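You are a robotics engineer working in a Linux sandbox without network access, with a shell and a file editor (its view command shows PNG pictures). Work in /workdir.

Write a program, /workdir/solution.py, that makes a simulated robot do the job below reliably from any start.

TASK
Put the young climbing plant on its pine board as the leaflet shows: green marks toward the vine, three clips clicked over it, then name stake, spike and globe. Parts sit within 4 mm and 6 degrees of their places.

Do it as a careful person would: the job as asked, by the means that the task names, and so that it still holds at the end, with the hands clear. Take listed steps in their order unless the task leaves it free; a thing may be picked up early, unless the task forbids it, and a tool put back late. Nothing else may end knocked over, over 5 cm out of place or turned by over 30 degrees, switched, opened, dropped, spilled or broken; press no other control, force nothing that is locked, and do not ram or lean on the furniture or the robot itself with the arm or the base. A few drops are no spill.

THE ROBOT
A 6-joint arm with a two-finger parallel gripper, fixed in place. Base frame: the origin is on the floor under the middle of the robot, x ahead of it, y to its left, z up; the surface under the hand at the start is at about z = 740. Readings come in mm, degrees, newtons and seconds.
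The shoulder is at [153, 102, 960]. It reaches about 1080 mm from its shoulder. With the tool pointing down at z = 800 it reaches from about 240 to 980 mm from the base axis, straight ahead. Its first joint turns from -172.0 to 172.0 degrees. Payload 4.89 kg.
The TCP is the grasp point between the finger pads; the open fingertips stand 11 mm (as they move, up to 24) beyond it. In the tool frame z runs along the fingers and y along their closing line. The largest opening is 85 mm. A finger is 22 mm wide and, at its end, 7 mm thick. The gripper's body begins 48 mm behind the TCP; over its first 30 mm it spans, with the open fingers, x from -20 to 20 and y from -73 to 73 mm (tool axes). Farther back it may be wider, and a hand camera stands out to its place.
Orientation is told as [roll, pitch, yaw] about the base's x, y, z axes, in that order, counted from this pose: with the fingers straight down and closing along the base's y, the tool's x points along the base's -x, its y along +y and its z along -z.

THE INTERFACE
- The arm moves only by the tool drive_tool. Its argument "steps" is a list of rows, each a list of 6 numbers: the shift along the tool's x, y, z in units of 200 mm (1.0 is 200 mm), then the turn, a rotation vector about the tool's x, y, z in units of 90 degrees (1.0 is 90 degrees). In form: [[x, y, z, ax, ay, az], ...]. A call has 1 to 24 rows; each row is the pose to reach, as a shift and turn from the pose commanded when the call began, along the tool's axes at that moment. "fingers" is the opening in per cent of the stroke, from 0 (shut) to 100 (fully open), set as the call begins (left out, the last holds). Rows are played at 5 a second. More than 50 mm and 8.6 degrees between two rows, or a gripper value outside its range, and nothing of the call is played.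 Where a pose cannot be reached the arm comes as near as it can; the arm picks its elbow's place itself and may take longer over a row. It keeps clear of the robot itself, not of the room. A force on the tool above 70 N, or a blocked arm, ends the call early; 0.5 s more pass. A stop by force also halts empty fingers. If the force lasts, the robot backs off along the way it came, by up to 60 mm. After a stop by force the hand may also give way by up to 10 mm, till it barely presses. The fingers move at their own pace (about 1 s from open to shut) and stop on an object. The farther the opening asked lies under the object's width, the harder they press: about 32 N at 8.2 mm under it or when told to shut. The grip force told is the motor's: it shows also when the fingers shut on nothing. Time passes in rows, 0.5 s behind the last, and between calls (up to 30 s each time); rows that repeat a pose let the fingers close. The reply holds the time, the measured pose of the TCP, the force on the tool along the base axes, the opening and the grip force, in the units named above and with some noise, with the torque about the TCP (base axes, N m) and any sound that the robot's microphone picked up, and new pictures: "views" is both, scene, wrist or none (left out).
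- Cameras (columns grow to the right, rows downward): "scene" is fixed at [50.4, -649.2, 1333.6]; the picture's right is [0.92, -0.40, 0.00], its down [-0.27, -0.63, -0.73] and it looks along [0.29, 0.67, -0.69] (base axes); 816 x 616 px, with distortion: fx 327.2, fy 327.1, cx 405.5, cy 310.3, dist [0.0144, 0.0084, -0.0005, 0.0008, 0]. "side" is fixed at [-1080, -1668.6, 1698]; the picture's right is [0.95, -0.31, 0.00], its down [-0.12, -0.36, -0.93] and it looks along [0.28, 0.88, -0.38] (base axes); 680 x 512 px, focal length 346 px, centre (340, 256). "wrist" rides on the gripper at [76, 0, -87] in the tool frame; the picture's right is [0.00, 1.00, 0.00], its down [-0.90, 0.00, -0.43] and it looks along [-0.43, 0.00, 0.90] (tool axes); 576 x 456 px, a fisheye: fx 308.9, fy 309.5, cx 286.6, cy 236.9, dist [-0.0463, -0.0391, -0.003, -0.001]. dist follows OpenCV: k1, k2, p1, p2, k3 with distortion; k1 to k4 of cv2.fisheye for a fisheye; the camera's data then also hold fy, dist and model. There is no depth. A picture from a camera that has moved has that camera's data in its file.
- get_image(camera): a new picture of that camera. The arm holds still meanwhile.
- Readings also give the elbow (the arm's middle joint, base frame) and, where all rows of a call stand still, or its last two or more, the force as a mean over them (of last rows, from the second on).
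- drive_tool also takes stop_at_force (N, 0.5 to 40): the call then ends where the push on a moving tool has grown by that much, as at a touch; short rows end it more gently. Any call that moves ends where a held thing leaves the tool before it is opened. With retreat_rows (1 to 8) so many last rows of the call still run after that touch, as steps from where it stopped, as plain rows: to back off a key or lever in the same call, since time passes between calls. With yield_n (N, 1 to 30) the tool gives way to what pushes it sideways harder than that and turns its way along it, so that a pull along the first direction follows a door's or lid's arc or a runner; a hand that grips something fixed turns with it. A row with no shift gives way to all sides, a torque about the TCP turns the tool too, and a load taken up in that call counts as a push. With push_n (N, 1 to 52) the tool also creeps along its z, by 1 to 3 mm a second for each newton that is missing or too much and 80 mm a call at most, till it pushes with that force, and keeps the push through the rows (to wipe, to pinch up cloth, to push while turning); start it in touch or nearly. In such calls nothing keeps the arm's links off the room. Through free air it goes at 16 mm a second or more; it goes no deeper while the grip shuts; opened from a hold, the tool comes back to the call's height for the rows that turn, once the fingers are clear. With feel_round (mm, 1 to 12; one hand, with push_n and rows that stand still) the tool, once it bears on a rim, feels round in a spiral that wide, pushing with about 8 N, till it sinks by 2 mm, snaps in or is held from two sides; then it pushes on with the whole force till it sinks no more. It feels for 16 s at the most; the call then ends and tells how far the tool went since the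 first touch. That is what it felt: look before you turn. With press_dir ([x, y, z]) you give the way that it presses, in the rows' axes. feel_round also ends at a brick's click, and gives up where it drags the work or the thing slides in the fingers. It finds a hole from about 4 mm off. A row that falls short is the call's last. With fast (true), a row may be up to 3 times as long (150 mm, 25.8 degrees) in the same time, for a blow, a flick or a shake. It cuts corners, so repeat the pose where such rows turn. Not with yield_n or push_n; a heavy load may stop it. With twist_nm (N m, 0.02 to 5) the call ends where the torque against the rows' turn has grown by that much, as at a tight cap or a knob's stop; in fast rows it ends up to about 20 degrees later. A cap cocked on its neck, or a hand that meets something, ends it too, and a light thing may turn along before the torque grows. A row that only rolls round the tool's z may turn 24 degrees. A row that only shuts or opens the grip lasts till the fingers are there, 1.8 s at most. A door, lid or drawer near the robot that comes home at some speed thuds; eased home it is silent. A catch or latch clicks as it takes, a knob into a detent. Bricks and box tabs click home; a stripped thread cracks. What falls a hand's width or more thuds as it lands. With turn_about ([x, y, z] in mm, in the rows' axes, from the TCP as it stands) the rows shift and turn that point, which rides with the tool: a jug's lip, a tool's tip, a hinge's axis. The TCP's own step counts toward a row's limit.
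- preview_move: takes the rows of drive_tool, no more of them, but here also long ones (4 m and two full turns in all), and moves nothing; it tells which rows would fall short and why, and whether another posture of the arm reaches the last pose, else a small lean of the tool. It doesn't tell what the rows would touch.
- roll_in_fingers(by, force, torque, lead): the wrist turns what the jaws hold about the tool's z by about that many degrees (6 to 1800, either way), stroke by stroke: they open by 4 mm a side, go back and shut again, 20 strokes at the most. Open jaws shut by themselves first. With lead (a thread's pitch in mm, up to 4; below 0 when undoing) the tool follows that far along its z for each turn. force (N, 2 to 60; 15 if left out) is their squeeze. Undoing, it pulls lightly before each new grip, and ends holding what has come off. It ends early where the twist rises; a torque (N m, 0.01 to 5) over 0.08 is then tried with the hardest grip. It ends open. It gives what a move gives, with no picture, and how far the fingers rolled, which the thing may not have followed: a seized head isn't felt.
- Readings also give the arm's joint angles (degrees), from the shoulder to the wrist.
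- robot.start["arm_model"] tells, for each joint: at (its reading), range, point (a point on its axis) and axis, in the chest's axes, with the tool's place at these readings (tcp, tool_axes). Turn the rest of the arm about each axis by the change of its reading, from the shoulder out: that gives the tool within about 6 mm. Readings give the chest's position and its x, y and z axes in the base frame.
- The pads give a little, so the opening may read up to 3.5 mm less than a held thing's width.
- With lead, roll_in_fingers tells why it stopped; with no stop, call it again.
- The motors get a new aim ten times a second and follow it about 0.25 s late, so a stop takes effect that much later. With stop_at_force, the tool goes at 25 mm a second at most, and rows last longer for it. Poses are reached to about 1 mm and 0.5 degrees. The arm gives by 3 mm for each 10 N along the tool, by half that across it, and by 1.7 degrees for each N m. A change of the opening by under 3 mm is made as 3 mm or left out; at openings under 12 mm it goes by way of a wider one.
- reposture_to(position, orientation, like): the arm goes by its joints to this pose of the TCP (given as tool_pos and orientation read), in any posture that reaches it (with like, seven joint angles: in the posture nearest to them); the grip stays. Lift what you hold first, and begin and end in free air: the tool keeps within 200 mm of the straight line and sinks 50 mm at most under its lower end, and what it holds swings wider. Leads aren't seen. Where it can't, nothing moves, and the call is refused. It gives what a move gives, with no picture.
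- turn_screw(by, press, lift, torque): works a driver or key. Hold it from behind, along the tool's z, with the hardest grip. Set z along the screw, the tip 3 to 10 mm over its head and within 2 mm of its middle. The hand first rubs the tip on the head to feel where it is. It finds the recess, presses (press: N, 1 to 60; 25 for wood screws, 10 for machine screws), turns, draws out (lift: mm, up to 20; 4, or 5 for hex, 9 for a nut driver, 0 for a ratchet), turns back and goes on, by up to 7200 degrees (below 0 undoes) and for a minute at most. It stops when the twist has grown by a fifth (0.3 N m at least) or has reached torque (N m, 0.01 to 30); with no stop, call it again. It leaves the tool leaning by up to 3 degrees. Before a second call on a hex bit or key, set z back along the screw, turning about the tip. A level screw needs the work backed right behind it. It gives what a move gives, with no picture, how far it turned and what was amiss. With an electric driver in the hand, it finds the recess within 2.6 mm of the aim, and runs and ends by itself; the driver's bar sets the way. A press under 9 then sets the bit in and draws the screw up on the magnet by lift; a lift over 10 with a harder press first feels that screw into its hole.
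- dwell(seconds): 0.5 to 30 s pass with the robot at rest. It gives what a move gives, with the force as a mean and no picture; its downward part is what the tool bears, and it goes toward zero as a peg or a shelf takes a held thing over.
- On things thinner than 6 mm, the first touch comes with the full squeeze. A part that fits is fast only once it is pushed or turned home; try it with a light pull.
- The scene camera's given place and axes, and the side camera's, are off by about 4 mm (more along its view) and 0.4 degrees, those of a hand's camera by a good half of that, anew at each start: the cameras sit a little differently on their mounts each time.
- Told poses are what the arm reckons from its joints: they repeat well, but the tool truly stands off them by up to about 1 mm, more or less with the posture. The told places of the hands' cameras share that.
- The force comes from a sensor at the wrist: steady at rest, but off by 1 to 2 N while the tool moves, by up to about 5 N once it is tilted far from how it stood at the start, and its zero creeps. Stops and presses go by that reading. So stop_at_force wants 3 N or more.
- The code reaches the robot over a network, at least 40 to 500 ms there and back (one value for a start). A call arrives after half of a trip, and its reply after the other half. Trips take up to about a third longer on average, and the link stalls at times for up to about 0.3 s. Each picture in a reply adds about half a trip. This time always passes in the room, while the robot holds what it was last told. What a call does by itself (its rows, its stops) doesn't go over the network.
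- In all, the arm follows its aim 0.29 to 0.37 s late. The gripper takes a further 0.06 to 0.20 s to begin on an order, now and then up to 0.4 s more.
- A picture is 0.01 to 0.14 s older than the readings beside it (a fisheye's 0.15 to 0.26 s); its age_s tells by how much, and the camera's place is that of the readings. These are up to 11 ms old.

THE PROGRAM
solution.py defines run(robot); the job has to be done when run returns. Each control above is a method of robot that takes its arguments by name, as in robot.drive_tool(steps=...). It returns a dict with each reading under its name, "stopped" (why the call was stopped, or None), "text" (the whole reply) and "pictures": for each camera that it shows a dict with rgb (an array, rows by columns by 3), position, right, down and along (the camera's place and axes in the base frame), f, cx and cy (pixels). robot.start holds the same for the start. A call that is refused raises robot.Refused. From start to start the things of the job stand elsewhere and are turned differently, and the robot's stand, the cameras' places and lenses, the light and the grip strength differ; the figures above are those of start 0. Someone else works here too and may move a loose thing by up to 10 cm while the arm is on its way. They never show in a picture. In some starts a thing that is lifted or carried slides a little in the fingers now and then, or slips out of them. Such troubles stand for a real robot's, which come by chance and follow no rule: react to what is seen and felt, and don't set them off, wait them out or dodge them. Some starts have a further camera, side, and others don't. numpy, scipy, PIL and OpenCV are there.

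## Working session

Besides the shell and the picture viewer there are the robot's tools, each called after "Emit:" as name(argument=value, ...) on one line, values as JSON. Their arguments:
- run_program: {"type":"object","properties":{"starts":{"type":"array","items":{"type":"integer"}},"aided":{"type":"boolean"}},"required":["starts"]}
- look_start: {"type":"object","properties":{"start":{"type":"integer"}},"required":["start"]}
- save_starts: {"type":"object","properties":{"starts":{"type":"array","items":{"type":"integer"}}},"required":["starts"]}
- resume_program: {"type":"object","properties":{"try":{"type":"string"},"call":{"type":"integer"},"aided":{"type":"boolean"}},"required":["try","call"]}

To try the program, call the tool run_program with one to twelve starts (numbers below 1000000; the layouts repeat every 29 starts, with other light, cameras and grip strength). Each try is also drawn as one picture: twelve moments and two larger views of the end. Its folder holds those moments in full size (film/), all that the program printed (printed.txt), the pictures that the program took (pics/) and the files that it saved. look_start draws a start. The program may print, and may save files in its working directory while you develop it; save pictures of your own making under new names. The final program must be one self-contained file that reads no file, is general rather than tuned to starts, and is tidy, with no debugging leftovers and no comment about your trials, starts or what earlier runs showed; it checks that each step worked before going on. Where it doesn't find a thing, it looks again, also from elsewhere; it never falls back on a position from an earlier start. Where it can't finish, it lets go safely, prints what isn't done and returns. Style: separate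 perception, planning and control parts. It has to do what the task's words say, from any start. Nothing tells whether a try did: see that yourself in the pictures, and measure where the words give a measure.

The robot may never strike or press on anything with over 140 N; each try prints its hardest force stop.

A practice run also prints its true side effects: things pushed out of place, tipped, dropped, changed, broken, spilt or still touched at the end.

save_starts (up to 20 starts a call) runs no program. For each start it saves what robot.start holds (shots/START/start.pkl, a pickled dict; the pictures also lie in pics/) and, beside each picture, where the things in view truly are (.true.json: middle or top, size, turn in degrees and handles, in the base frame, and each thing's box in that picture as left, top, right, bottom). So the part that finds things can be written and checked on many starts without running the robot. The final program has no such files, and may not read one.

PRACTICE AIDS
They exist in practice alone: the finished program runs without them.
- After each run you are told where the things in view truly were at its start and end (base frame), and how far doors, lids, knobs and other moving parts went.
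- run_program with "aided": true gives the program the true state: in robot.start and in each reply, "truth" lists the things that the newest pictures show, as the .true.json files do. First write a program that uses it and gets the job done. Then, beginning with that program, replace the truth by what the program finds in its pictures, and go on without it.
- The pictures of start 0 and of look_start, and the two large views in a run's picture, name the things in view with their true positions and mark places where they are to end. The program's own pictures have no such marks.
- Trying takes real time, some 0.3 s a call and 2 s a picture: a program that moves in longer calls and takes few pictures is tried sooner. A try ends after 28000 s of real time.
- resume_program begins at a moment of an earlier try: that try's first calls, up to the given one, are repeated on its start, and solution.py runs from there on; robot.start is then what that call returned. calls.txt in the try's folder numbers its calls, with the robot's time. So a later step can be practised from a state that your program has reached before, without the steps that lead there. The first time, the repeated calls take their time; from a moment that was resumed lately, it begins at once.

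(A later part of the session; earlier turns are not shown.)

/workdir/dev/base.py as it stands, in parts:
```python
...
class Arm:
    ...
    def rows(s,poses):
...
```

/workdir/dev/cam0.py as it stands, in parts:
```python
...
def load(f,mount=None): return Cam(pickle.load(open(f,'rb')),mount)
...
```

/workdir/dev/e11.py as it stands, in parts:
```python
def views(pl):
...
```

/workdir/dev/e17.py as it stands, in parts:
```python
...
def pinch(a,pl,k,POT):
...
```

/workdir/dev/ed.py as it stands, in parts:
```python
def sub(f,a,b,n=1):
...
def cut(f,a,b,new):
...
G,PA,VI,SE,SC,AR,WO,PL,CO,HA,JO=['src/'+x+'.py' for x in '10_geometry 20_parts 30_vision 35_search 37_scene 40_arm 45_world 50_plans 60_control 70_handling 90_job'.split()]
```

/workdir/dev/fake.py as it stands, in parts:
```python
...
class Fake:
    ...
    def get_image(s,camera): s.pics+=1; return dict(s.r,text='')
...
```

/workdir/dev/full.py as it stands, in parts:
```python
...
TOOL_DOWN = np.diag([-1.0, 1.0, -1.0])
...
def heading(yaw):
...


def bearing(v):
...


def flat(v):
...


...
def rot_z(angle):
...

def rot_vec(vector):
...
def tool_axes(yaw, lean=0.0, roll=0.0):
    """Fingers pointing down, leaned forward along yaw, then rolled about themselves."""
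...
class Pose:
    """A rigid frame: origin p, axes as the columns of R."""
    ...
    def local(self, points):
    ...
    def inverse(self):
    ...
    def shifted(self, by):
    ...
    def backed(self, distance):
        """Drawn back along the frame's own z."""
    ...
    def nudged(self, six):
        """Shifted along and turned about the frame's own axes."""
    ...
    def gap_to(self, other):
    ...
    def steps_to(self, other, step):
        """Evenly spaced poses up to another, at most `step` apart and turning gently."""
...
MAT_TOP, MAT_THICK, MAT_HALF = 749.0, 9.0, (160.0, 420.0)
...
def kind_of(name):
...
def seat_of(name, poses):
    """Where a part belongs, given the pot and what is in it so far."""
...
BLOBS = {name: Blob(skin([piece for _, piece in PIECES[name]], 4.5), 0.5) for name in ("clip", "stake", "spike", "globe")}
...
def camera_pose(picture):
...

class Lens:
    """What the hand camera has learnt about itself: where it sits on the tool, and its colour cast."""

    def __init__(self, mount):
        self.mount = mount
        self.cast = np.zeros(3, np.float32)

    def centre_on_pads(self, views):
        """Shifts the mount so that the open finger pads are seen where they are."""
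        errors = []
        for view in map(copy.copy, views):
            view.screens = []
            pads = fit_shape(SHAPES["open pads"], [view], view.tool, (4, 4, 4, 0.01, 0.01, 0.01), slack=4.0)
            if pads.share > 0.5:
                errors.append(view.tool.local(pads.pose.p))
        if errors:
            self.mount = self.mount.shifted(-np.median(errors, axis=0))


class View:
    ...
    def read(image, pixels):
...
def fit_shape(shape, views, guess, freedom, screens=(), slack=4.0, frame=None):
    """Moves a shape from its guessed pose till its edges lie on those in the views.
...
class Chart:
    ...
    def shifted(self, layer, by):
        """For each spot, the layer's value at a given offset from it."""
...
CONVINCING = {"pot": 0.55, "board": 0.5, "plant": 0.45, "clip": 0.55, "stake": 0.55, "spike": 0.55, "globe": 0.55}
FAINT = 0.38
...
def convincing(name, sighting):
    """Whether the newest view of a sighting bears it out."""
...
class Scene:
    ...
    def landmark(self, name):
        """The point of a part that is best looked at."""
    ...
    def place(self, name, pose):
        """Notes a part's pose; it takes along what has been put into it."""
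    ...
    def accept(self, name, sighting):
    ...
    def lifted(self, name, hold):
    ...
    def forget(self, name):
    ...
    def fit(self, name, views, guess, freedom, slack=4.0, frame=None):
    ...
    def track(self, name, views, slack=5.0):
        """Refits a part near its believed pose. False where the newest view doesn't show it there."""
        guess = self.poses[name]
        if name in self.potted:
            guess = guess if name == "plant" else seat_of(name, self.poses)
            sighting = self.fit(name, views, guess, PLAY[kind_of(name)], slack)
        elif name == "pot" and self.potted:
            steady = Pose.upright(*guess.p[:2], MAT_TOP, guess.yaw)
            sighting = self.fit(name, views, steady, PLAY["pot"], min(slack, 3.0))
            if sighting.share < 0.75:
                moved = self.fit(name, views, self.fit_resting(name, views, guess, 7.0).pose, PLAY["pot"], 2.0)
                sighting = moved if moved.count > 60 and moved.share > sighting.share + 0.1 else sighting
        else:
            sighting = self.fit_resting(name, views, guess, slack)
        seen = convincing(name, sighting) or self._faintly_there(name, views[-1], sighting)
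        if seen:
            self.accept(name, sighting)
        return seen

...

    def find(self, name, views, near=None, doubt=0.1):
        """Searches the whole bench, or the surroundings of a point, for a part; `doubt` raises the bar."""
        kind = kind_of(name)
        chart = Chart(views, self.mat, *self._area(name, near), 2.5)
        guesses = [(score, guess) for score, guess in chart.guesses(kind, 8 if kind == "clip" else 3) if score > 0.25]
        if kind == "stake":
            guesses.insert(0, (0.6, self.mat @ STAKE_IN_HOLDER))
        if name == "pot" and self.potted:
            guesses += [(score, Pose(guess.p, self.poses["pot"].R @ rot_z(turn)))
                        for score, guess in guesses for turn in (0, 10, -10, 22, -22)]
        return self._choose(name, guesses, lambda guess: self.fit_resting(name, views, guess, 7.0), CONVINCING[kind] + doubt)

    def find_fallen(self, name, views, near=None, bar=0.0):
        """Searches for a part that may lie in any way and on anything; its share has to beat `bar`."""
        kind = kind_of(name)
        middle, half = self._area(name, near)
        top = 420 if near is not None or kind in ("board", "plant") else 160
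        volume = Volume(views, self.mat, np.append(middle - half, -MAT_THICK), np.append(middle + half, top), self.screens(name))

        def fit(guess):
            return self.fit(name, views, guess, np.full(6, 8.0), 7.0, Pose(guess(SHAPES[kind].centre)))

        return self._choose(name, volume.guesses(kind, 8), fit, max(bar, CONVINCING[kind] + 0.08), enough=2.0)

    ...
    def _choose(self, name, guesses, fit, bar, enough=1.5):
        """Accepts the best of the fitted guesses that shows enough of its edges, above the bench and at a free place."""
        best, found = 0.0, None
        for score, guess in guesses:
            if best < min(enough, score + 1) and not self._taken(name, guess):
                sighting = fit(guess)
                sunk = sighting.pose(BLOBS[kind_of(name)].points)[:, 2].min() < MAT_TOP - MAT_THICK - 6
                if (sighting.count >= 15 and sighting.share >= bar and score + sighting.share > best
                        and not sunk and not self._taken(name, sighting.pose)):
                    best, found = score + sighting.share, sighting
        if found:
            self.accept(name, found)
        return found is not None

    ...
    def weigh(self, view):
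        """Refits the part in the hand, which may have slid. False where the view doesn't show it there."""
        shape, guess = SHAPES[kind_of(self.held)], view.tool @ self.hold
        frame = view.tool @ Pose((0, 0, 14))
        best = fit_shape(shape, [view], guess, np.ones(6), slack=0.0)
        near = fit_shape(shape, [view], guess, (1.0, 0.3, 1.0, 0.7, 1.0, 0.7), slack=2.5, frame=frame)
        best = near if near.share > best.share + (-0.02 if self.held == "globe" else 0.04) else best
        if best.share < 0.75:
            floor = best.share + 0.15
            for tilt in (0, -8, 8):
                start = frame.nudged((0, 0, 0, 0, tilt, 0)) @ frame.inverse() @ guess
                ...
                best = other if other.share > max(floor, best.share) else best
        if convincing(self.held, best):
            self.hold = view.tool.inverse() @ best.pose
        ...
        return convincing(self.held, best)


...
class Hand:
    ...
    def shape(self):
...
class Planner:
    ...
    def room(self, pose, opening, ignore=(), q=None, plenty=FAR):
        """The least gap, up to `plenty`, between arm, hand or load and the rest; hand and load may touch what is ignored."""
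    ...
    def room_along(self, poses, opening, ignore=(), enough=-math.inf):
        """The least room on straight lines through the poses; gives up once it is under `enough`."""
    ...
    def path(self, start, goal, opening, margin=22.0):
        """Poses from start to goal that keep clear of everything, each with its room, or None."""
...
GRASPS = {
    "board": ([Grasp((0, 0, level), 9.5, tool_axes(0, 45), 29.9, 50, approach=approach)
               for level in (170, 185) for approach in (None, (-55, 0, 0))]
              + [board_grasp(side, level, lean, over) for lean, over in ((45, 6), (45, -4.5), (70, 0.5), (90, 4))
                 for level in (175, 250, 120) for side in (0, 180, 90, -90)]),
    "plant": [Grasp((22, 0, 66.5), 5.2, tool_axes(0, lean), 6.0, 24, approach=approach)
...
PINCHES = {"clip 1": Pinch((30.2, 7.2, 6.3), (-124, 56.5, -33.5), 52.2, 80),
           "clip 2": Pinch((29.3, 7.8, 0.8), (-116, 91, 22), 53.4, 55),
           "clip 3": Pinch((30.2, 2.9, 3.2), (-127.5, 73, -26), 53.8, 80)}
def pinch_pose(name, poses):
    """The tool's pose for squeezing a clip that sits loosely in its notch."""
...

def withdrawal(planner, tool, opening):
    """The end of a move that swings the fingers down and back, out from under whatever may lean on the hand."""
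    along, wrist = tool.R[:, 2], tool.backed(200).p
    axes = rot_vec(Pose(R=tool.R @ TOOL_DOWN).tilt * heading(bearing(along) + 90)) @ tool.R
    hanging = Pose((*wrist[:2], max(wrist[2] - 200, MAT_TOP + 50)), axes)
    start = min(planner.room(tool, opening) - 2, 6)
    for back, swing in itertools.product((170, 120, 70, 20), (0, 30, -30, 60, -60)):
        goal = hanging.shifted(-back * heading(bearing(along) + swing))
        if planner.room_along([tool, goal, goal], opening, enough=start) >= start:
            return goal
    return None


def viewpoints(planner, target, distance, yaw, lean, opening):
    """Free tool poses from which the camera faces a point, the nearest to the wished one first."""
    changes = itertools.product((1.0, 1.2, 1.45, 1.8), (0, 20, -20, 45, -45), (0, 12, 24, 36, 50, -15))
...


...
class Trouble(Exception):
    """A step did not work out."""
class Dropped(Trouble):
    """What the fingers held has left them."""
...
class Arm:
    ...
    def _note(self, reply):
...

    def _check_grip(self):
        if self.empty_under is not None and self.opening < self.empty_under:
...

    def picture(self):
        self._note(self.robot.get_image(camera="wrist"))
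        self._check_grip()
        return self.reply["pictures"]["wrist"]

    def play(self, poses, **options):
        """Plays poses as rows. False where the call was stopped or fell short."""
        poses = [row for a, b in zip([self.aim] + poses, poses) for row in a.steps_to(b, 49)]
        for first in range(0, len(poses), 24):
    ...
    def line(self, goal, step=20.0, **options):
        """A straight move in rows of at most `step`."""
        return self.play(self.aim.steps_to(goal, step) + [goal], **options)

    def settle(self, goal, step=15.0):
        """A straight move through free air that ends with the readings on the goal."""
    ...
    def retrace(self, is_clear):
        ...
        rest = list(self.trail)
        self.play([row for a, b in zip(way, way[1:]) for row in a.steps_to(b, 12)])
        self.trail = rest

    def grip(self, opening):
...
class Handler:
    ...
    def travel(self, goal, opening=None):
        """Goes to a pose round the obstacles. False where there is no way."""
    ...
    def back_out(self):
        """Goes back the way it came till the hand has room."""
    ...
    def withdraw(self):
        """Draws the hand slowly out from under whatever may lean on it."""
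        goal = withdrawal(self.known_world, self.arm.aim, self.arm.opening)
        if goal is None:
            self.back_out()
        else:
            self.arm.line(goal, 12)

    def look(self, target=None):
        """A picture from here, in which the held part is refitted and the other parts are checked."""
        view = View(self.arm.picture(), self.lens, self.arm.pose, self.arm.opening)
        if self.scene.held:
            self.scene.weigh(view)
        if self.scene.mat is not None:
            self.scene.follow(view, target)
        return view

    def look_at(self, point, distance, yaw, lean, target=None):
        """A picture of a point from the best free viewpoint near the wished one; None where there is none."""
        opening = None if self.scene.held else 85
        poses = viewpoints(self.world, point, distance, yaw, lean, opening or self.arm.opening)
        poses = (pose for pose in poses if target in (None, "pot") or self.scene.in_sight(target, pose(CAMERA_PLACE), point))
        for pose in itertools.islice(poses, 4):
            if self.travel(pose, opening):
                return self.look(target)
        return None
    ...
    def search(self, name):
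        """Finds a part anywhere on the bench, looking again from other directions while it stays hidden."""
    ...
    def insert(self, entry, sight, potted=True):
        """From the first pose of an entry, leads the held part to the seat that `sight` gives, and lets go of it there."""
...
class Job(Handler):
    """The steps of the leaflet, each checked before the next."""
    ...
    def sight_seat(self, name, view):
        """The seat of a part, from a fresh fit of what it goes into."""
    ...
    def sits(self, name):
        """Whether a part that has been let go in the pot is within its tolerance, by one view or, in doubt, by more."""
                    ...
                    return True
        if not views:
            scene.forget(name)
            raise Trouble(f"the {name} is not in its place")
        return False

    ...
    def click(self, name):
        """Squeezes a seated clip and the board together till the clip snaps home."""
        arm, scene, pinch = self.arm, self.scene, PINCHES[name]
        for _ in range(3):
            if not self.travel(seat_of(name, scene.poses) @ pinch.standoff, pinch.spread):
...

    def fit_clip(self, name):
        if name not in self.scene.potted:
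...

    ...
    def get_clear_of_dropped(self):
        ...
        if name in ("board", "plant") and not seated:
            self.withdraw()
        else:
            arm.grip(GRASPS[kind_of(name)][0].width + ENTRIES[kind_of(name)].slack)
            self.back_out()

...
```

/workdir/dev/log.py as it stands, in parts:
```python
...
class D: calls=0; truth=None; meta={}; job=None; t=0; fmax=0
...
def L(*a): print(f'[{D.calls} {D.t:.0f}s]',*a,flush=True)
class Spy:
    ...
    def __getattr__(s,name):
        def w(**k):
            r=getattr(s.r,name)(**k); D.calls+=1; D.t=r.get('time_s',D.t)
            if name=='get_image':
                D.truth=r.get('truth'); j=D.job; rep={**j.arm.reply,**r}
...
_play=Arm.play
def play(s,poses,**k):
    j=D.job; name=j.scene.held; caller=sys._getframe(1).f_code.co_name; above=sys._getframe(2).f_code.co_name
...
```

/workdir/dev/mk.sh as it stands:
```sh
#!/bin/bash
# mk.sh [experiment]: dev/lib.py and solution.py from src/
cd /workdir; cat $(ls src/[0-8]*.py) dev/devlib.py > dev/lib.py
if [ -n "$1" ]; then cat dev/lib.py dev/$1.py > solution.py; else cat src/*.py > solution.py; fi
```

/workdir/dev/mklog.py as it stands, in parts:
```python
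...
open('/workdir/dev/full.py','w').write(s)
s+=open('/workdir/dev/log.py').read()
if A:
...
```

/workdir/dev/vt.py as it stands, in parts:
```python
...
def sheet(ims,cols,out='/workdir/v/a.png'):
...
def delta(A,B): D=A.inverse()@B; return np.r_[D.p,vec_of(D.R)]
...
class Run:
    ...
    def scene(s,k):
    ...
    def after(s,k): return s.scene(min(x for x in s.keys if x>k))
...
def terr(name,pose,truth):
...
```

View /workdir/v/a.png

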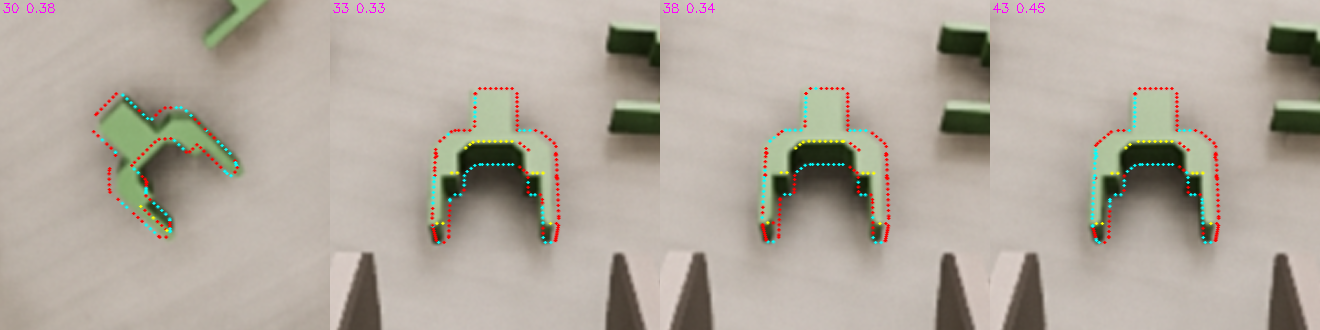

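```bash
cd /workdir; for k in clip board plant stake spike globe; do echo -n "$k: "; grep -h "track $k.*sits<" runs/040_start[2568]/printed.txt runs/034_start[235]/printed.txt | awk '{for(i=1;i<=NF;i++) if($i ~ /^[01]\.[0-9]+\/[0-9]+$/) printf "%s ", $i}'; echo; done; grep -h "SITS" runs/040_start[2568]/printed.txt | awk '{$1="";$2=""; printf "%s;", $0}'; cat dev/ed.py
```

```text
clip: 0.92/84 0.91/67 0.97/68 0.95/66 0.95/102 0.96/86 0.97/85 0.96/82 0.93/70 0.95/79 0.85/69 0.98/69 0.94/81 0.94/81 0.98/65 0.92/67 0.89/74 0.93/79 0.96/112 
board: 0.89/122 0.87/63 0.82/91 0.84/109 0.81/121 0.89/61 0.85/78 0.82/110 0.81/124 0.86/55 0.79/95 0.77/110 0.9/123 0.86/67 0.77/100 0.63/111 0.85/122 0.83/66 0.85/92 0.81/110 0.86/121 0.84/61 0.79/86 0.88/120 0.9/64 0.8/72 
plant: 0.79/91 0.78/93 0.81/93 0.7/92 0.77/94 0.71/92 0.75/87 
stake: 0.97/112 0.93/111 0.94/109 0.91/113 0.97/114 0.97/112 0.95/112 0.93/108 0.99/115 0.9/111 
spike: 0.96/57 1.0/36 0.98/58 0.98/41 0.94/58 0.96/41 0.96/57 1.0/32 0.84/74 
globe: 0.91/114 0.88/119 0.85/115 0.88/113 
  SITS board True [1.1 0.3];  SITS plant True [2. 2.2];  SITS clip 1 True [1.1 0.7];  SITS clip 2 True [2.3 0.6];  SITS clip 3 True [4.2 0.7];  SITS stake True [1.2 3.9];  SITS spike True [0.4 1.3];  SITS globe True [0.4 3.3];  SITS board True [1.1 0.3];  SITS plant True [0.5 2.8];  SITS clip 1 True [1.5 0.4];  SITS clip 2 True [0.7 0.9];  SITS clip 3 True [1.4 1.9];  SITS stake True [0.9 3.9];  SITS spike True [0.3 1.2];  SITS globe True [0.5 3. ];  SITS board True [0.9 0.6];  SITS plant True [1.3 2.3];  SITS clip 1 True [2. 1.9];  SITS clip 2 True [2.7 0.4];  SITS clip 3 True [2.1 2.2];  SITS stake True [1. 3.9];  SITS spike True [0.5 1.2];  SITS globe True [0.9 1.6];  SITS board True [0.8 0.4];  SITS plant True [0.2 1. ];  SITS clip 1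 True [2.6 2.7];  SITS clip 2 True [1.6 1.6];  SITS clip 3 True [1.8 3.3];  SITS stake True [2. 3.3];  SITS spike True [0.4 1. ];  SITS globe True [1. 3.3];def sub(f,a,b,n=1):
    f='/workdir/'+f; s=open(f).read(); assert s.count(a)>=1,(f,a); s=s.replace(a,b) if n==0 else s.replace(a,b,n); open(f,'w').write(s)
def cut(f,a,b,new):
    f='/workdir/'+f; s=open(f).read(); i=s.index(a); j=s.index(b,i) if b else len(s); open(f,'w').write(s[:i]+new+s[j:])
G,PA,VI,SE,SC,AR,WO,PL,CO,HA,JO=['src/'+x+'.py' for x in '10_geometry 20_parts 30_vision 35_search 37_scene 40_arm 45_world 50_plans 60_control 70_handling 90_job'.split()]
```

```bash
cd /workdir/dev; python3 - <<'E'
from ed import *
cut(SC,'''        seen = convincing(name, sighting) or self._faintly_there''','''    def find(self, name''','''        if not convincing(name, sighting):
            sighting = None if name in self.potted else self._second_opinion(name, views[-1], sighting)
        if sighting:
            self.accept(name, sighting)
        return sighting is not None

    def _second_opinion(self, name, view, sighting):
        """Upholds a doubtful sighting where the newest view alone agrees with it or, as in glare, shows nothing better."""
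        if sighting.counts[-1] < 12:
            return None
        rival = self.fit(name, [view], sighting.pose, (10, 10, 0.5, 0.5, 0.5, 10), 10.0, Pose(sighting.pose.p))
        if convincing(name, rival) and np.all(np.less(rival.pose.gap_to(sighting.pose), (3, 4))):
            return rival
        return sighting if sighting.shares[-1] > max(FAINT, rival.share - 0.15) else None

''')
sub(SC,'''                sunk = sighting.pose(BLOBS[kind_of(name)].points)[:, 2].min() < MAT_TOP - MAT_THICK - 6
''','''                points = self.mat.local(sighting.pose(BLOBS[kind_of(name)].points))
                sunk = points[np.all(np.abs(points[:, :2]) < np.add(MAT_HALF, 30), axis=1), 2].min(initial=0) < -MAT_THICK - 6
''')
cut(SC,'''        best = fit_shape(shape, [view], guess, np.ones(6), slack=0.0)''','''        if convincing(self.held, best):''','''
        def merit(sighting):
            slide = sighting.pose(guess.local(frame.p)) - frame.p
            return sighting.share - 0.03 * flat(slide) - 0.012 * abs(slide[2]) - 0.005 * sighting.pose.gap_to(guess)[1]

        best = fit_shape(shape, [view], guess, np.ones(6), slack=0.0)
        near = fit_shape(shape, [view], guess, (1.0, 0.3, 1.0, 0.7, 1.0, 0.7), slack=2.5, frame=frame)
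        best = near if near.share > best.share + (-0.02 if self.held == "globe" else 0.04) else best
        if best.share < 0.75:
            starts = [frame.nudged((0, 0, 0, 0, tilt, 0)) @ frame.inverse() @ guess for tilt in (0, -8, 8)]
            slid = max((fit_shape(shape, [view], start, (reach, 0.6, reach, 2, 12, 2), slack=9.0, frame=frame)
                        for start in starts for reach in (2.5, 8)), key=merit)
            best = slid if merit(slid) > merit(best) + 0.08 else best
''')
sub(JO,'''        if not views:
            scene.forget(name)
''','''        if not views:
            self.last_known[name] = scene.landmark(name)
            scene.forget(name)
''')
cut(JO,'''        arm, scene, pinch = self.arm, self.scene, PINCHES[name]
        for _ in range(3):''','''    def fit_clip''','''        scene, pinch = self.scene, PINCHES[name]
        for checked in (False, True, True):
            if not self.travel(seat_of(name, scene.poses) @ pinch.standoff, pinch.spread):
                raise Trouble(f"found no way to squeeze {name}")
            view = self.look()
            self.sight_seat(name, view)
            if (scene.track(name, [view], 3.0) or checked) and self.squeeze(pinch_pose(name, scene.poses), pinch):
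                return scene.place(name, seat_of(name, scene.poses))
            self.sits(name)
        raise Trouble(f"{name} did not click")

    def squeeze(self, tool, pinch):
        """Goes in from the standoff, squeezes harder step by step and comes out again. Whether a snap was heard."""
        arm = self.arm
        standoff, heard = arm.aim, len(arm.sounds)
        arm.settle(tool.backed(30))
        arm.line(tool, 5, stop_at_force=5)
        for depth in (3.5, 7, 10.5, 14) if arm.pose.gap_to(tool)[0] < 3 else ():
            if not arm.has_heard("snap", heard):
                arm.grip(pinch.width - depth)
        arm.grip(pinch.spread)
        arm.line(standoff, 12)
        return arm.has_heard("snap", heard)

''')
sub(CO,'''    def _check_grip(self):''','''    def has_heard(self, word, since):
        return any(word in sound for sound in self.sounds[since:])

    def _check_grip(self):''')
cut(PL,'def withdrawal(','def viewpoints(','''def withdrawal(planner, tool, opening):
    """Poses that swing the fingers down and back, out from under whatever leans on the hand, then tip it off."""
    ahead, wrist = bearing(tool.R[:, 2]), tool.backed(200).p
    level = heading(ahead + 90)
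    hanging = Pose((*wrist[:2], max(wrist[2] - 200, MAT_TOP + 50)), rot_vec(Pose(R=tool.R @ TOOL_DOWN).tilt * level) @ tool.R)
    start = min(planner.room(tool, opening) - 2, 6)
    for back, swing in itertools.product((140, 100, 60, 20), (0, 30, -30, 60, -60)):
        goal = hanging.shifted(-back * heading(ahead + swing))
        if planner.room_along([tool, goal, goal], opening, enough=start) >= start:
            tipped = (Pose(goal.p + 170 * Z, rot_vec(tip * level) @ goal.R) for tip in (35, 20, 0))
            return [goal] + [pose for pose in tipped if planner.room_along([goal, pose, pose], 85, enough=start) >= start][:1]
    return []


''')
cut(HA,'''        goal = withdrawal(''','''    def look(self''','''        way = withdrawal(self.known_world, self.arm.aim, self.arm.opening)
        if not way:
            self.back_out()
        for pose, fingers in zip(way, (0, 100)):
            self.arm.line(pose, 12, stop_at_force=7, fingers=fingers)

''')
E
cd ..; dev/mk.sh; cat > v/t2.py <<'E'
import sys; sys.path.insert(0,'/workdir/dev')
from vt import *
for name in sys.argv[1:]:
    R=Run(name)
    for k in R.keys:
        s=R.scene(k)
        if s.held is None or k==R.keys[-1]: continue
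        v=R.view(k); held=s.held
        h0=s.hold; old=R.after(k).hold or h0; ok=s.weigh(v)
        d=delta(old,s.hold); 
        if np.abs(d).max()>0.7 or not ok: print(name,k,held,ok,'new-old',d.round(1),'err',terr(held,v.tool@s.hold,v.truth),'olderr',terr(held,v.tool@old,v.truth))
E
OMP_NUM_THREADS=1 python3 v/t2.py 040_start4 040_start5 040_start6 040_start7 040_start8 040_start2 038
```

```text
040_start4 116 clip 1 True new-old [-16.1   0.1   4.3   0.2  -5.5   0. ] err [ 0.38  1.13 -0.66] olderr [10.37 12.94 -6.91]
040_start4 134 clip 1 False new-old [0. 0. 0. 0. 0. 0.] err [-5.21 16.06 -5.05] olderr [-5.21 16.06 -5.05]
040_start5 52 board True new-old [-0.9 -0.1 -0.1  0.   0.3 -1. ] err [-0.28  1.01 -1.26] olderr [-0.4   0.86 -1.13]
040_start6 68 clip 3 True new-old [ 0.1  0.1 -3.1  0.2 -4.5 -0.1] err [ 0.09  0.02 -1.46] olderr [-0.04 -0.09  1.63]
040_start6 206 clip 2 True new-old [-0.1  0.1 -2.  -0.1 -0.8  0.1] err [ 0.12  0.09 -1.6 ] olderr [0.23 0.23 0.44]
040_start8 166 clip 2 True new-old [ 0.6 -0.  -1.8  0.3 -3.8 -0.3] err [ 0.95  0.32 -0.21] olderr [0.43 0.19 1.61]
040_start8 203 clip 2 True new-old [ 1.4  0.2 -2.4  0.3  4.9 -0. ] err [-0.74  1.74 -2.75] olderr [-0.24  0.43 -0.34]
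040_start2 69 board True new-old [-0.3 -0.2 -0.  -0.1  0.1 -0.8] err [ 0.37  1.76 -1.14] olderr [ 0.4   1.83 -1.1 ]
040_start2 305 stake True new-old [-0.7  0.  -0.   0.1  0.9  0.1] err [-0.08  2.09 -1.69] olderr [-0.13  2.09 -1.65]
038 200 clip 2 True new-old [ 0.4  0.1  0.2 -0.2  1.7 -0.2] err [ 0.87 -0.3  -0.25] olderr [ 0.54 -0.52 -0.42]
038 242 clip 2 True new-old [ 1.2 -0.4 -0.1  0.7  0.1 -0.7] err [-0.07  0.78 -0.45] olderr [-0.62 -0.41 -0.35]
```

```bash
cd /workdir; cat > dev/slip.py <<'E'
_seat=Job.seat
def seat(s,name):
    if not getattr(D,'slipped',0):
        D.slipped=1; s.scene.poses.setdefault(name,Pose()); s.scene.lifted(name,GRASPS[kind_of(name)][0].pose.inverse()); s.arm.aim=s.arm.pose; raise Dropped('replayed')
    _seat(s,name)
Job.seat=seat
E
python3 dev/mklog.py 040_start7 112 -x slip "ORDER=['plant']"
```

```text
resume at call 112
```

Emit:
resume_program(try="040_start7", call=118, aided=true)

```text
start 7: the program ran to its end; ended at 487 s after 92 calls; force stops 0; side effects: none; picture: runs/047_start7/film.png
truly, at the start (base frame, mm): filled nursery pot middle [740.0, -162.0, 811.0], turned -19.0 degrees; notched pine board middle [578.0, 91.0, 767.0], turned 0.0 degrees; young climbing plant middle [727.0, 130.0, 918.0], turned -90.0 degrees; white name stake middle [593.0, -470.0, 797.0], turned -90.0 degrees; clay watering spike middle [579.0, -165.0, 788.0], turned 159.0 degrees; blue watering globe middle [688.0, -514.0, 797.0], turned 46.0 degrees; green vine clip middle [599.0, -530.0, 756.0], turned 22.0 degrees; green vine clip middle [621.0, -386.0, 756.0], turned -77.0 degrees; green vine clip middle [579.0, -336.0, 756.0], turned -170.0 degrees; staking kit board middle [687.0, -120.0, 761.0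], turned -90.0 degrees
truly, at the end (base frame, mm): filled nursery pot middle [739.0, -162.0, 811.0], turned -14.0 degrees; notched pine board middle [747.0, -133.0, 979.0], turned -14.0 degrees; young climbing plant middle [872.0, -720.0, 772.0], turned -158.0 degrees; white name stake middle [592.0, -470.0, 797.0], turned -90.0 degrees; clay watering spike middle [579.0, -165.0, 788.0], turned 159.0 degrees; blue watering globe middle [688.0, -514.0, 797.0], turned 46.0 degrees; green vine clip middle [599.0, -530.0, 756.0], turned 22.0 degrees; green vine clip middle [656.0, 234.0, 756.0], turned -10.0 degrees; green vine clip middle [620.0, -321.0, 756.0], turned -117.0 degrees
sely<locate
[190 458s] track plant ok 0.79/155 e[-1.3 -0.9 -3.5] y-70.7 t89/89 refind<locate
plant: the plant cannot be grasped where it is
[193 468s] track pot ok 0.89/227 e[-0.2  0.1 -0.7] y-0.1 t0/0 look_closely<locate
[195 472s] track pot ok 0.86/233 e[-0.3  0.  -0.8] y-0.2 t0/0 look_closely<locate
[197 476s] track plant ok 0.79/177 e[-1. -1. -3.] y-77.1 t89/89 look_closely<locate
[203 482s] track plant ok 0.76/155 e[-1.5 -1.  -3.4] y-63.5 t89/89 refind<locate
plant: the plant cannot be grasped where it is
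Not done: plant, clip 1, clip 2, clip 3, stake, spike, globe
[204 487s] END cpu 91
```

```bash
cd /workdir; dev/lg.sh 047 0 400 | grep -v "follow<\|sight_seat\|grip<travel" | cut -c1-135 | head -60
```

```text
## 047_start7
[112 0s] ===== plant cpu 3
plant: replayed
[113 258s]  move line<withdraw<get_clear_of_dropped F [ 0.2  0.3 -0.7] w 0.0 g 23.9 p [555.9, 132.0, 861.1] stopped in row 16: the forc
[114 266s]  move line<withdraw<get_clear_of_dropped F [-1.2  0.7 -1.6] w 85.3 g 0.0 p [444.8, 131.2, 1006.7]
[123 277s] find plant NO 0.04/38  search<locate
[123 277s] FALLEN plant NO 0.12/61  search<locate
[129 299s] find plant NO 0.41/165  refind<search
[129 299s] FALLEN plant NO 0.49/129  refind<search
[137 315s] find plant NO 0.2/167  search<locate
[137 315s] FALLEN plant ok 0.52/74 0.56 e[ 233.8  -57.4 -269.7] y6.6 t39/10 up[-0.39, -0.5, 0.77] search<locate
[139 328s] track plant NO 0.31/144 e[ 12.8 338.6 132.3] y-31.4 t39/86 look_closely<locate
[139 328s] find plant NO 0.24/88  locate<take
[145 337s] track plant NO 0.28/115 e[ 10.8 340.6 143.3] y-34.4 t39/89 refind<locate
[145 337s] find plant NO 0.12/92  refind<locate
[145 337s] FALLEN plant NO 0.26/72  refind<locate
[153 358s] find plant NO 0.98/6  search<locate
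[153 358s] FALLEN plant NO 0.6/6  search<locate
[161 377s] find plant NO 0.5/188  search<locate
[161 377s] FALLEN plant NO 0.36/108  search<locate
[169 397s] find plant NO 0/0  search<locate
[169 397s] FALLEN plant ok 0/0 0.63 e[-81.9 138.3 101.3] y-10.5 t23/89 up[0.34, 0.2, 0.92] search<locate
[171 411s] track plant NO 0.22/148 e[-81.9 138.3 101.3] y-10.5 t23/89 look_closely<locate
[171 411s] find plant NO 0.36/59  locate<take
[177 425s] track plant NO 0.34/162 e[-81.9 138.3 101.3] y-10.5 t23/89 refind<locate
[177 425s] find plant NO 0.14/157  refind<locate
[177 425s] FALLEN plant ok 0.83/157 0.81 e[-1.  -0.8 -4.5] y-78.8 t89/89 up[-1.0, -0.07, 0.02] refind<locate
plant: the plant cannot be grasped where it is
[180 444s] track pot ok 0.88/227 e[-0.5  0.3 -0.5] y0.1 t0/0 look_closely<locate
[182 448s] track pot ok 0.85/235 e[-0.4  0.1 -0.5] y-0.1 t0/0 look_closely<locate
[184 452s] track plant ok 0.78/178 e[-0.4 -0.6 -3.6] y-80.9 t89/89 look_closely<locate
[190 458s] track plant ok 0.79/155 e[-1.3 -0.9 -3.5] y-70.7 t89/89 refind<locate
plant: the plant cannot be grasped where it is
[193 468s] track pot ok 0.89/227 e[-0.2  0.1 -0.7] y-0.1 t0/0 look_closely<locate
[195 472s] track pot ok 0.86/233 e[-0.3  0.  -0.8] y-0.2 t0/0 look_closely<locate
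[197 476s] track plant ok 0.79/177 e[-1. -1. -3.] y-77.1 t89/89 look_closely<locate
[203 482s] track plant ok 0.76/155 e[-1.5 -1.  -3.4] y-63.5 t89/89 refind<locate
plant: the plant cannot be grasped where it is
Not done: plant, clip 1, clip 2, clip 3, stake, spike, globe
[204 487s] END cpu 91
```

View /workdir/runs/047_start7/film.png

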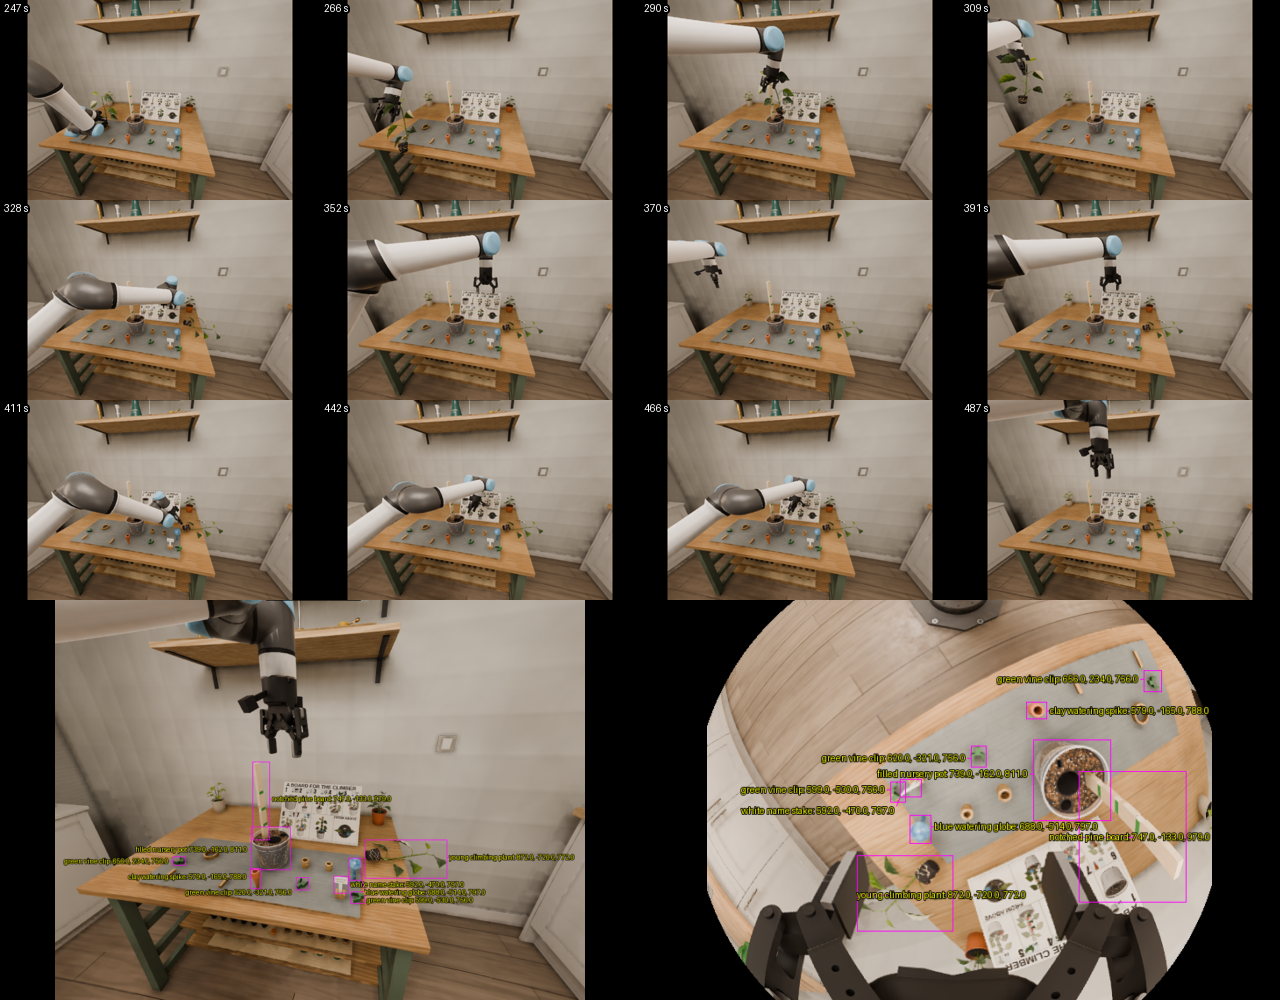

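```bash
cd /workdir; ls runs/043_start1/pics | head -5; cat runs/043_start1/pics/$(ls runs/043_start1/pics | grep scene.json | head -1) | tr -d ' \n' | cut -c1-500; echo; cat > v/t3.py <<'E'
import sys,re; sys.path.insert(0,'/workdir/dev')
from vt import *
def green_carried(pictures, points):
    masks, places = [], []
    for picture, point in zip(pictures, points):
        red, green, blue = np.moveaxis(np.log(cv2.GaussianBlur(np.array(picture["rgb"], np.float32), (0, 0), 1.0) + 14), -1, 0)
        tint = green - 0.75 * red - 0.25 * blue
        masks.append((tint > np.median(tint) + 0.1).astype(np.uint8))
        local = camera_pose(picture).local(point)
        places.append(picture["f"] * local[:2] / local[2])
    wide = [cv2.dilate(mask, np.ones((5, 5))) for mask in masks]
    gone, come = masks[0] > wide[1], masks[1] > wide[0]
    back = ndimage.shift(cv2.dilate(come.astype(np.uint8), np.ones((9, 9))), (places[0] - places[1])[::-1], order=0)
    return int(np.sum(gone & (back > 0))),masks
ims=[]
for run,pairs in (('043',[(2,4),(4,6),(6,8)]),('044',[(7,9),(9,11)]),('045',[(6,8),(7,9),(8,10),(9,11)]),('042',[(2,4),(4,6),(6,8)]),('046',[(2,4),(7,8),(8,9)])):
    d=glob.glob(f'/workdir/runs/{run}*')[0]; cam=json.load(open(sorted(glob.glob(d+'/pics/*scene.json'))[0]))
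    P={int(l.split()[0]):np.array(re.search(r'\[([^\]]*)\]',l).group(1).split(),float) for l in open(d+'/printed.txt') if l[0].isdigit() and 'array' in l}
    for a,b in pairs:
        pics=[{**cam,'rgb':cv2.imread(f'{d}/w{k}.png')[:,:,::-1]} for k in (a,b)]
        n,m=green_carried(pics,[P[a]-(0,0,80),P[b]-(0,0,80)]); print(run,a,b,n,m[0].sum(),m[1].sum())
    im=np.ascontiguousarray(pics[0]['rgb'][:,:,::-1]//2); im[m[0]>0]=(0,255,0); im[m[1]>0,2]=255; ims.append(im[120:480,60:500])
sheet(ims,3)
E
dev/mk.sh; python3 v/t3.py
```

```text
105_scene.json
105_scene.png
107_scene.json
107_scene.png
109_scene.json
{"position":[50.6,-649.1,1494.2],"right":[0.8326,-0.5538,0.0],"down":[-0.2916,-0.4384,-0.8502],"along":[0.4708,0.7079,-0.5265],"f":309.9,"cx":405.5,"cy":310.3,"fy":309.8,"dist":[0.0144,0.0084,-0.0005,0.0008,0],"model":"radial","age_s":0.045}

043 2 4 398 5397 5313
043 4 6 287 5313 5389
043 6 8 193 5389 5384
044 7 9 103 5097 5106
044 9 11 152 5106 5199
045 6 8 678 11455 11011
045 7 9 445 11084 11789
045 8 10 769 11011 12421
045 9 11 1418 11789 13047
042 2 4 1438 11108 11487
042 4 6 1291 11487 11752
042 6 8 1097 11752 12416
046 2 4 81 5620 5536
046 7 8 32 5587 5495
046 8 9 68 5495 5488
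```

View /workdir/v/a.png

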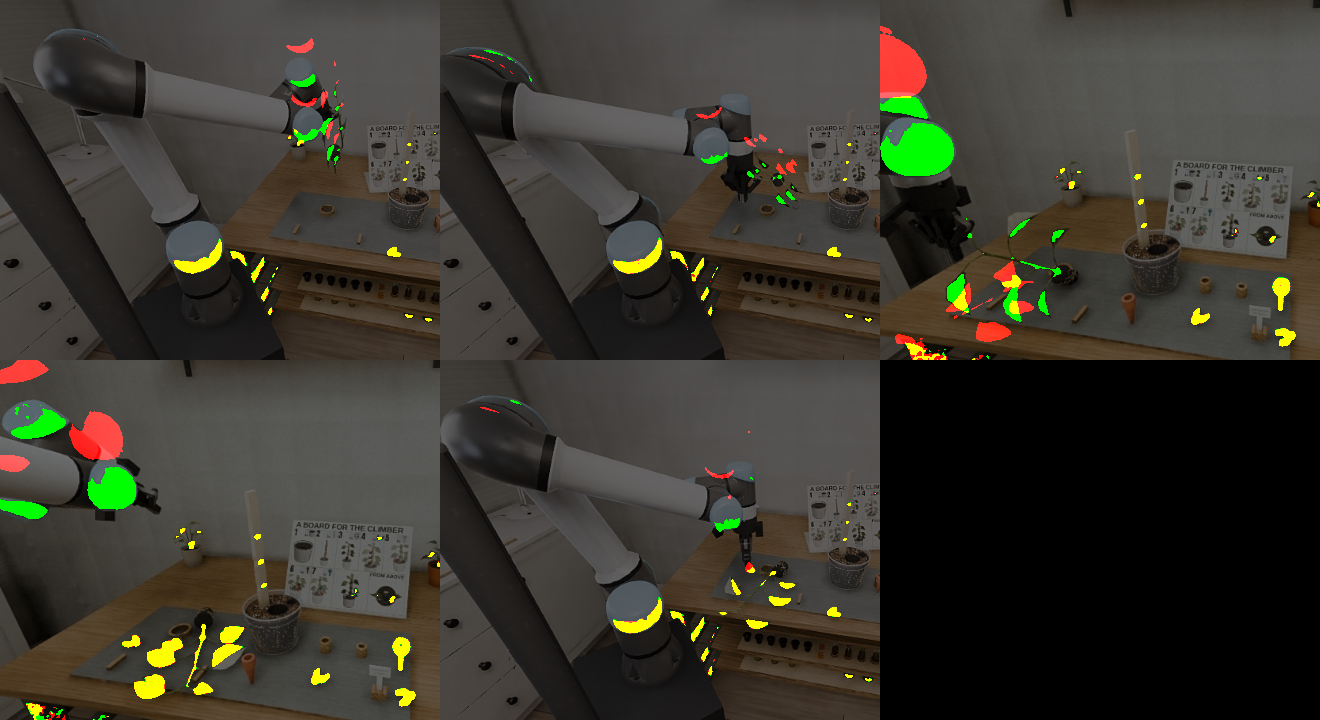

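```bash
cd /workdir; python3 - <<'E'
s=open('v/t3.py').read()
s=s.replace('''        tint = green - 0.75 * red - 0.25 * blue
        masks.append((tint > np.median(tint) + 0.1).astype(np.uint8))''','''        masks.append(((green - red > np.median(green - red) + 0.06) & (green - blue > np.median(green - blue) + 0.1)).astype(np.uint8))''')
open('v/t3.py','w').write(s)
E
python3 v/t3.py | tr '\n' ';'
```

```text
043 2 4 103 3759 3706;043 4 6 84 3706 3750;043 6 8 103 3750 3789;044 7 9 72 3603 3560;044 9 11 76 3560 3687;045 6 8 22 6994 7337;045 7 9 64 7261 7885;045 8 10 80 7337 8073;045 9 11 42 7885 8404;042 2 4 12 8424 8346;042 4 6 11 8346 8349;042 6 8 11 8349 8573;046 2 4 0 4089 4131;046 7 8 0 4066 4049;046 8 9 0 4049 4081;
```

```bash
cd /workdir/dev; python3 - <<'E'
from ed import *
cut(PL,'def withdrawal(','def viewpoints(','''def withdrawal(planner, tool, opening):
    """The end of a move that swings the fingers down and back, out from under whatever may lean on the hand."""
    along, wrist = tool.R[:, 2], tool.backed(200).p
    axes = rot_vec(Pose(R=tool.R @ TOOL_DOWN).tilt * heading(bearing(along) + 90)) @ tool.R
    hanging = Pose((*wrist[:2], max(wrist[2] - 200, MAT_TOP + 50)), axes)
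    start = min(planner.room(tool, opening) - 2, 6)
    for back, swing in itertools.product((140, 100, 60, 20), (0, 30, -30, 60, -60)):
        goal = hanging.shifted(-back * heading(bearing(along) + swing))
        if planner.room_along([tool, goal, goal], opening, enough=start) >= start:
            return goal
    return None


def shedding_ways(planner):
    """Ways to lay down what hangs on the hand: high over an open part of the mat, down, and aside with a turn."""
    for side, roll in ((90, 60), (-90, -60), (180, 0), (0, 90), (90, -60)):
        for place in planner.mat([(x, y, 70) for y in (260, 320, 200, -260) for x in (-10, -70)]):
            low = Pose(place, tool_axes(planner.mat.yaw))
            way = [low.shifted(290 * Z), low, Pose(place + 120 * heading(planner.mat.yaw + side), low.R @ rot_z(roll))]
            if planner.room_along(way + [way[-1].shifted(170 * Z)], 85, enough=8) >= 8:
                yield way
                break


''')
cut(HA,'''        way = withdrawal(''','''    def look(self''','''        goal = withdrawal(self.known_world, self.arm.aim, self.arm.opening)
        if goal is None:
            self.back_out()
        else:
            self.arm.line(goal, 12, stop_at_force=7)

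    def shed_plant(self):
        """Rises over an open part of the mat, and lays the plant down there for as long as it comes up on the hand."""
        arm, world = self.arm, self.known_world
        for high, low, aside in shedding_ways(world):
            up = arm.aim.shifted(170 * Z)
            if world.room_along([arm.aim, up, up], arm.opening) > 0:
                arm.line(up, 12)
            for row in world.path(arm.aim, high, arm.opening) or ():
                arm.line(row, 15)
            first = arm.picture("scene"), arm.pose.p
            arm.line(arm.aim.shifted(120 * Z), 15)
            if not leaves_move_along(first, (arm.picture("scene"), arm.pose.p)):
                return
            arm.line(low, 12, stop_at_force=7)
            arm.line(Pose((*aside.p[:2], arm.aim.p[2]), aside.R), 12, stop_at_force=7, fingers=100 * (arm.opening < 40))

''')
sub(HA,'''            for row in world.path(arm.aim, high, arm.opening) or ():
                arm.line(row, 15)
''','''            arm.play(world.path(arm.aim, high, arm.opening) or [], 15)
''')
sub(CO,'''    def picture(self):
        self._note(self.robot.get_image(camera="wrist"))
        self._check_grip()
        return self.reply["pictures"]["wrist"]

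    def play(self, poses, **options):
        """Plays poses as rows. False where the call was stopped or fell short."""
        poses = [row for a, b in zip([self.aim] + poses, poses) for row in a.steps_to(b, 49)]''','''    def picture(self, camera="wrist"):
        self._note(self.robot.get_image(camera=camera))
        self._check_grip()
        return self.reply["pictures"][camera]

    def play(self, poses, step=49.0, **options):
        """Plays poses as rows of at most `step`. False where the call was stopped or fell short."""
        poses = [row for a, b in zip([self.aim] + poses, poses) for row in a.steps_to(b, step)]''')
sub(CO,'''        return self.play(self.aim.steps_to(goal, step) + [goal], **options)''','''        return self.play([goal, goal], step, **options)''')
sub(CO,'''        self.play([row for a, b in zip(way, way[1:]) for row in a.steps_to(b, 12)])''','''        self.play(way[1:], 12)''')
sub(JO,'''            self.withdraw()
        else:''','''            self.withdraw()
            if name == "plant":
                self.shed_plant()
        else:''')
sub(VI,'''class Lens:''','''def leaves_move_along(before, after):
    """Whether leaves go along with the hand, from two pictures of a fixed camera, each with the place of the hand."""
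    masks, places = [], []
    for picture, point in (before, after):
        shades = np.log(cv2.GaussianBlur(np.array(picture["rgb"], np.float32), (0, 0), 1.0) + 14)
        excess = shades[..., 1:2] - shades[..., ::2]
        local = camera_pose(picture).local(point - 110 * Z)
        places.append(picture["f"] * local[:2] / local[2] + (picture["cx"], picture["cy"]))
        near = cv2.circle(np.zeros(shades.shape[:2]), tuple(places[-1].astype(int).tolist()), int(290 * picture["f"] / local[2]), 1, -1)
        masks.append(near * np.all(excess > np.median(excess, axis=(0, 1)) + (0.06, 0.1), axis=2))
    gone, come = (mask * (1 - cv2.dilate(other, np.ones((5, 5)))) for mask, other in (masks, masks[::-1]))
    return np.sum(gone * ndimage.shift(cv2.dilate(come, np.ones((9, 9))), (places[0] - places[1])[::-1], order=0)) > 30


class Lens:''')
sub(SC,"max(bar, CONVINCING[kind] + 0.08), enough=2.0)","max(bar, 0.6), enough=2.0)")
sub('dev/log.py',"if name=='get_image':","if name=='get_image' and k['camera']=='scene': L('SCENE',[(t['centre'],t['tilt']) for t in r.get('truth') or [] if 'climb' in t['name']])\n            elif name=='get_image':")
sub('dev/log.py',"def play(s,poses,**k):","def play(s,poses,step=49.0,**k):\n    k['step']=step")
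sub('dev/log.py',"def play(s,poses,step","_lma=leaves_move_along\ndef leaves_move_along(*a):\n    r=_lma(*a); L('HANGS',r); return r\ndef play(s,poses,step")
E
cd ..; python3 dev/mklog.py 040_start7 112 -x slip "ORDER=['plant']"
```

```text
resume at call 112
```

Emit:
resume_program(try="040_start7", call=118, aided=true)

```text
start 7: the program ran to its end; ended at 412 s after 57 calls; force stops 0; side effects: none; picture: runs/048_start7/film.png
truly, at the start (base frame, mm): filled nursery pot middle [740.0, -162.0, 811.0], turned -19.0 degrees; notched pine board middle [578.0, 91.0, 767.0], turned 0.0 degrees; young climbing plant middle [727.0, 130.0, 918.0], turned -90.0 degrees; white name stake middle [593.0, -470.0, 797.0], turned -90.0 degrees; clay watering spike middle [579.0, -165.0, 788.0], turned 159.0 degrees; blue watering globe middle [688.0, -514.0, 797.0], turned 46.0 degrees; green vine clip middle [599.0, -530.0, 756.0], turned 22.0 degrees; green vine clip middle [621.0, -386.0, 756.0], turned -77.0 degrees; green vine clip middle [579.0, -336.0, 756.0], turned -170.0 degrees; staking kit board middle [687.0, -120.0, 761.0], turned -90.0 degrees
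truly, at the end (base frame, mm): filled nursery pot middle [739.0, -163.0, 811.0], turned -14.0 degrees; notched pine board middle [746.0, -134.0, 979.0], turned -14.0 degrees; young climbing plant middle [817.0, 1.0, 781.0], turned -124.0 degrees; white name stake middle [592.0, -470.0, 797.0], turned -90.0 degrees; clay watering spike middle [579.0, -165.0, 788.0], turned 159.0 degrees; blue watering globe middle [688.0, -514.0, 797.0], turned 46.0 degrees; green vine clip middle [599.0, -530.0, 756.0], turned 22.0 degrees; green vine clip middle [656.0, 234.0, 756.0], turned -10.0 degrees; green vine clip middle [620.0, -321.0, 756.0], turned -117.0 degrees
truly, parts that move: mailer left front ear turns from 90 (shut) to 0 (open) degrees: -0 at the start, -0 to -0 on the way, -0 at the end; mailer left inner wall turns from 90 (shut) to 0 (open) degrees: 0 at the start, 0 to 0 on the way, 0 at the end
track pot ok 0.88/227 e[-0.6  0.5 -0.5] y0.3 t0/0 look_closely<locate
[160 390s] track pot ok 0.84/234 e[-0.7  0.5 -0.7] y0.2 t0/0 look_closely<locate
[162 393s] track plant ok 0.8/178 e[-2.2 -3.7 -1. ] y-56.4 t89/89 look_closely<locate
[163 395s]  move travel<look_at<look_round F [ 0.9  0.5 -0.7] w 85.3 g 0.1 p [645.6, -48.9, 947.7] 
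[168 401s] track plant ok 0.73/161 e[-0.6 -1.6 -3. ] y-69.4 t89/89 refind<locate
[168 401s] FALLEN plant NO 0.75/161  refind<locate
plant: the plant cannot be grasped where it is
Not done: plant, clip 1, clip 2, clip 3, stake, spike, globe
[169 412s] END cpu 42
```

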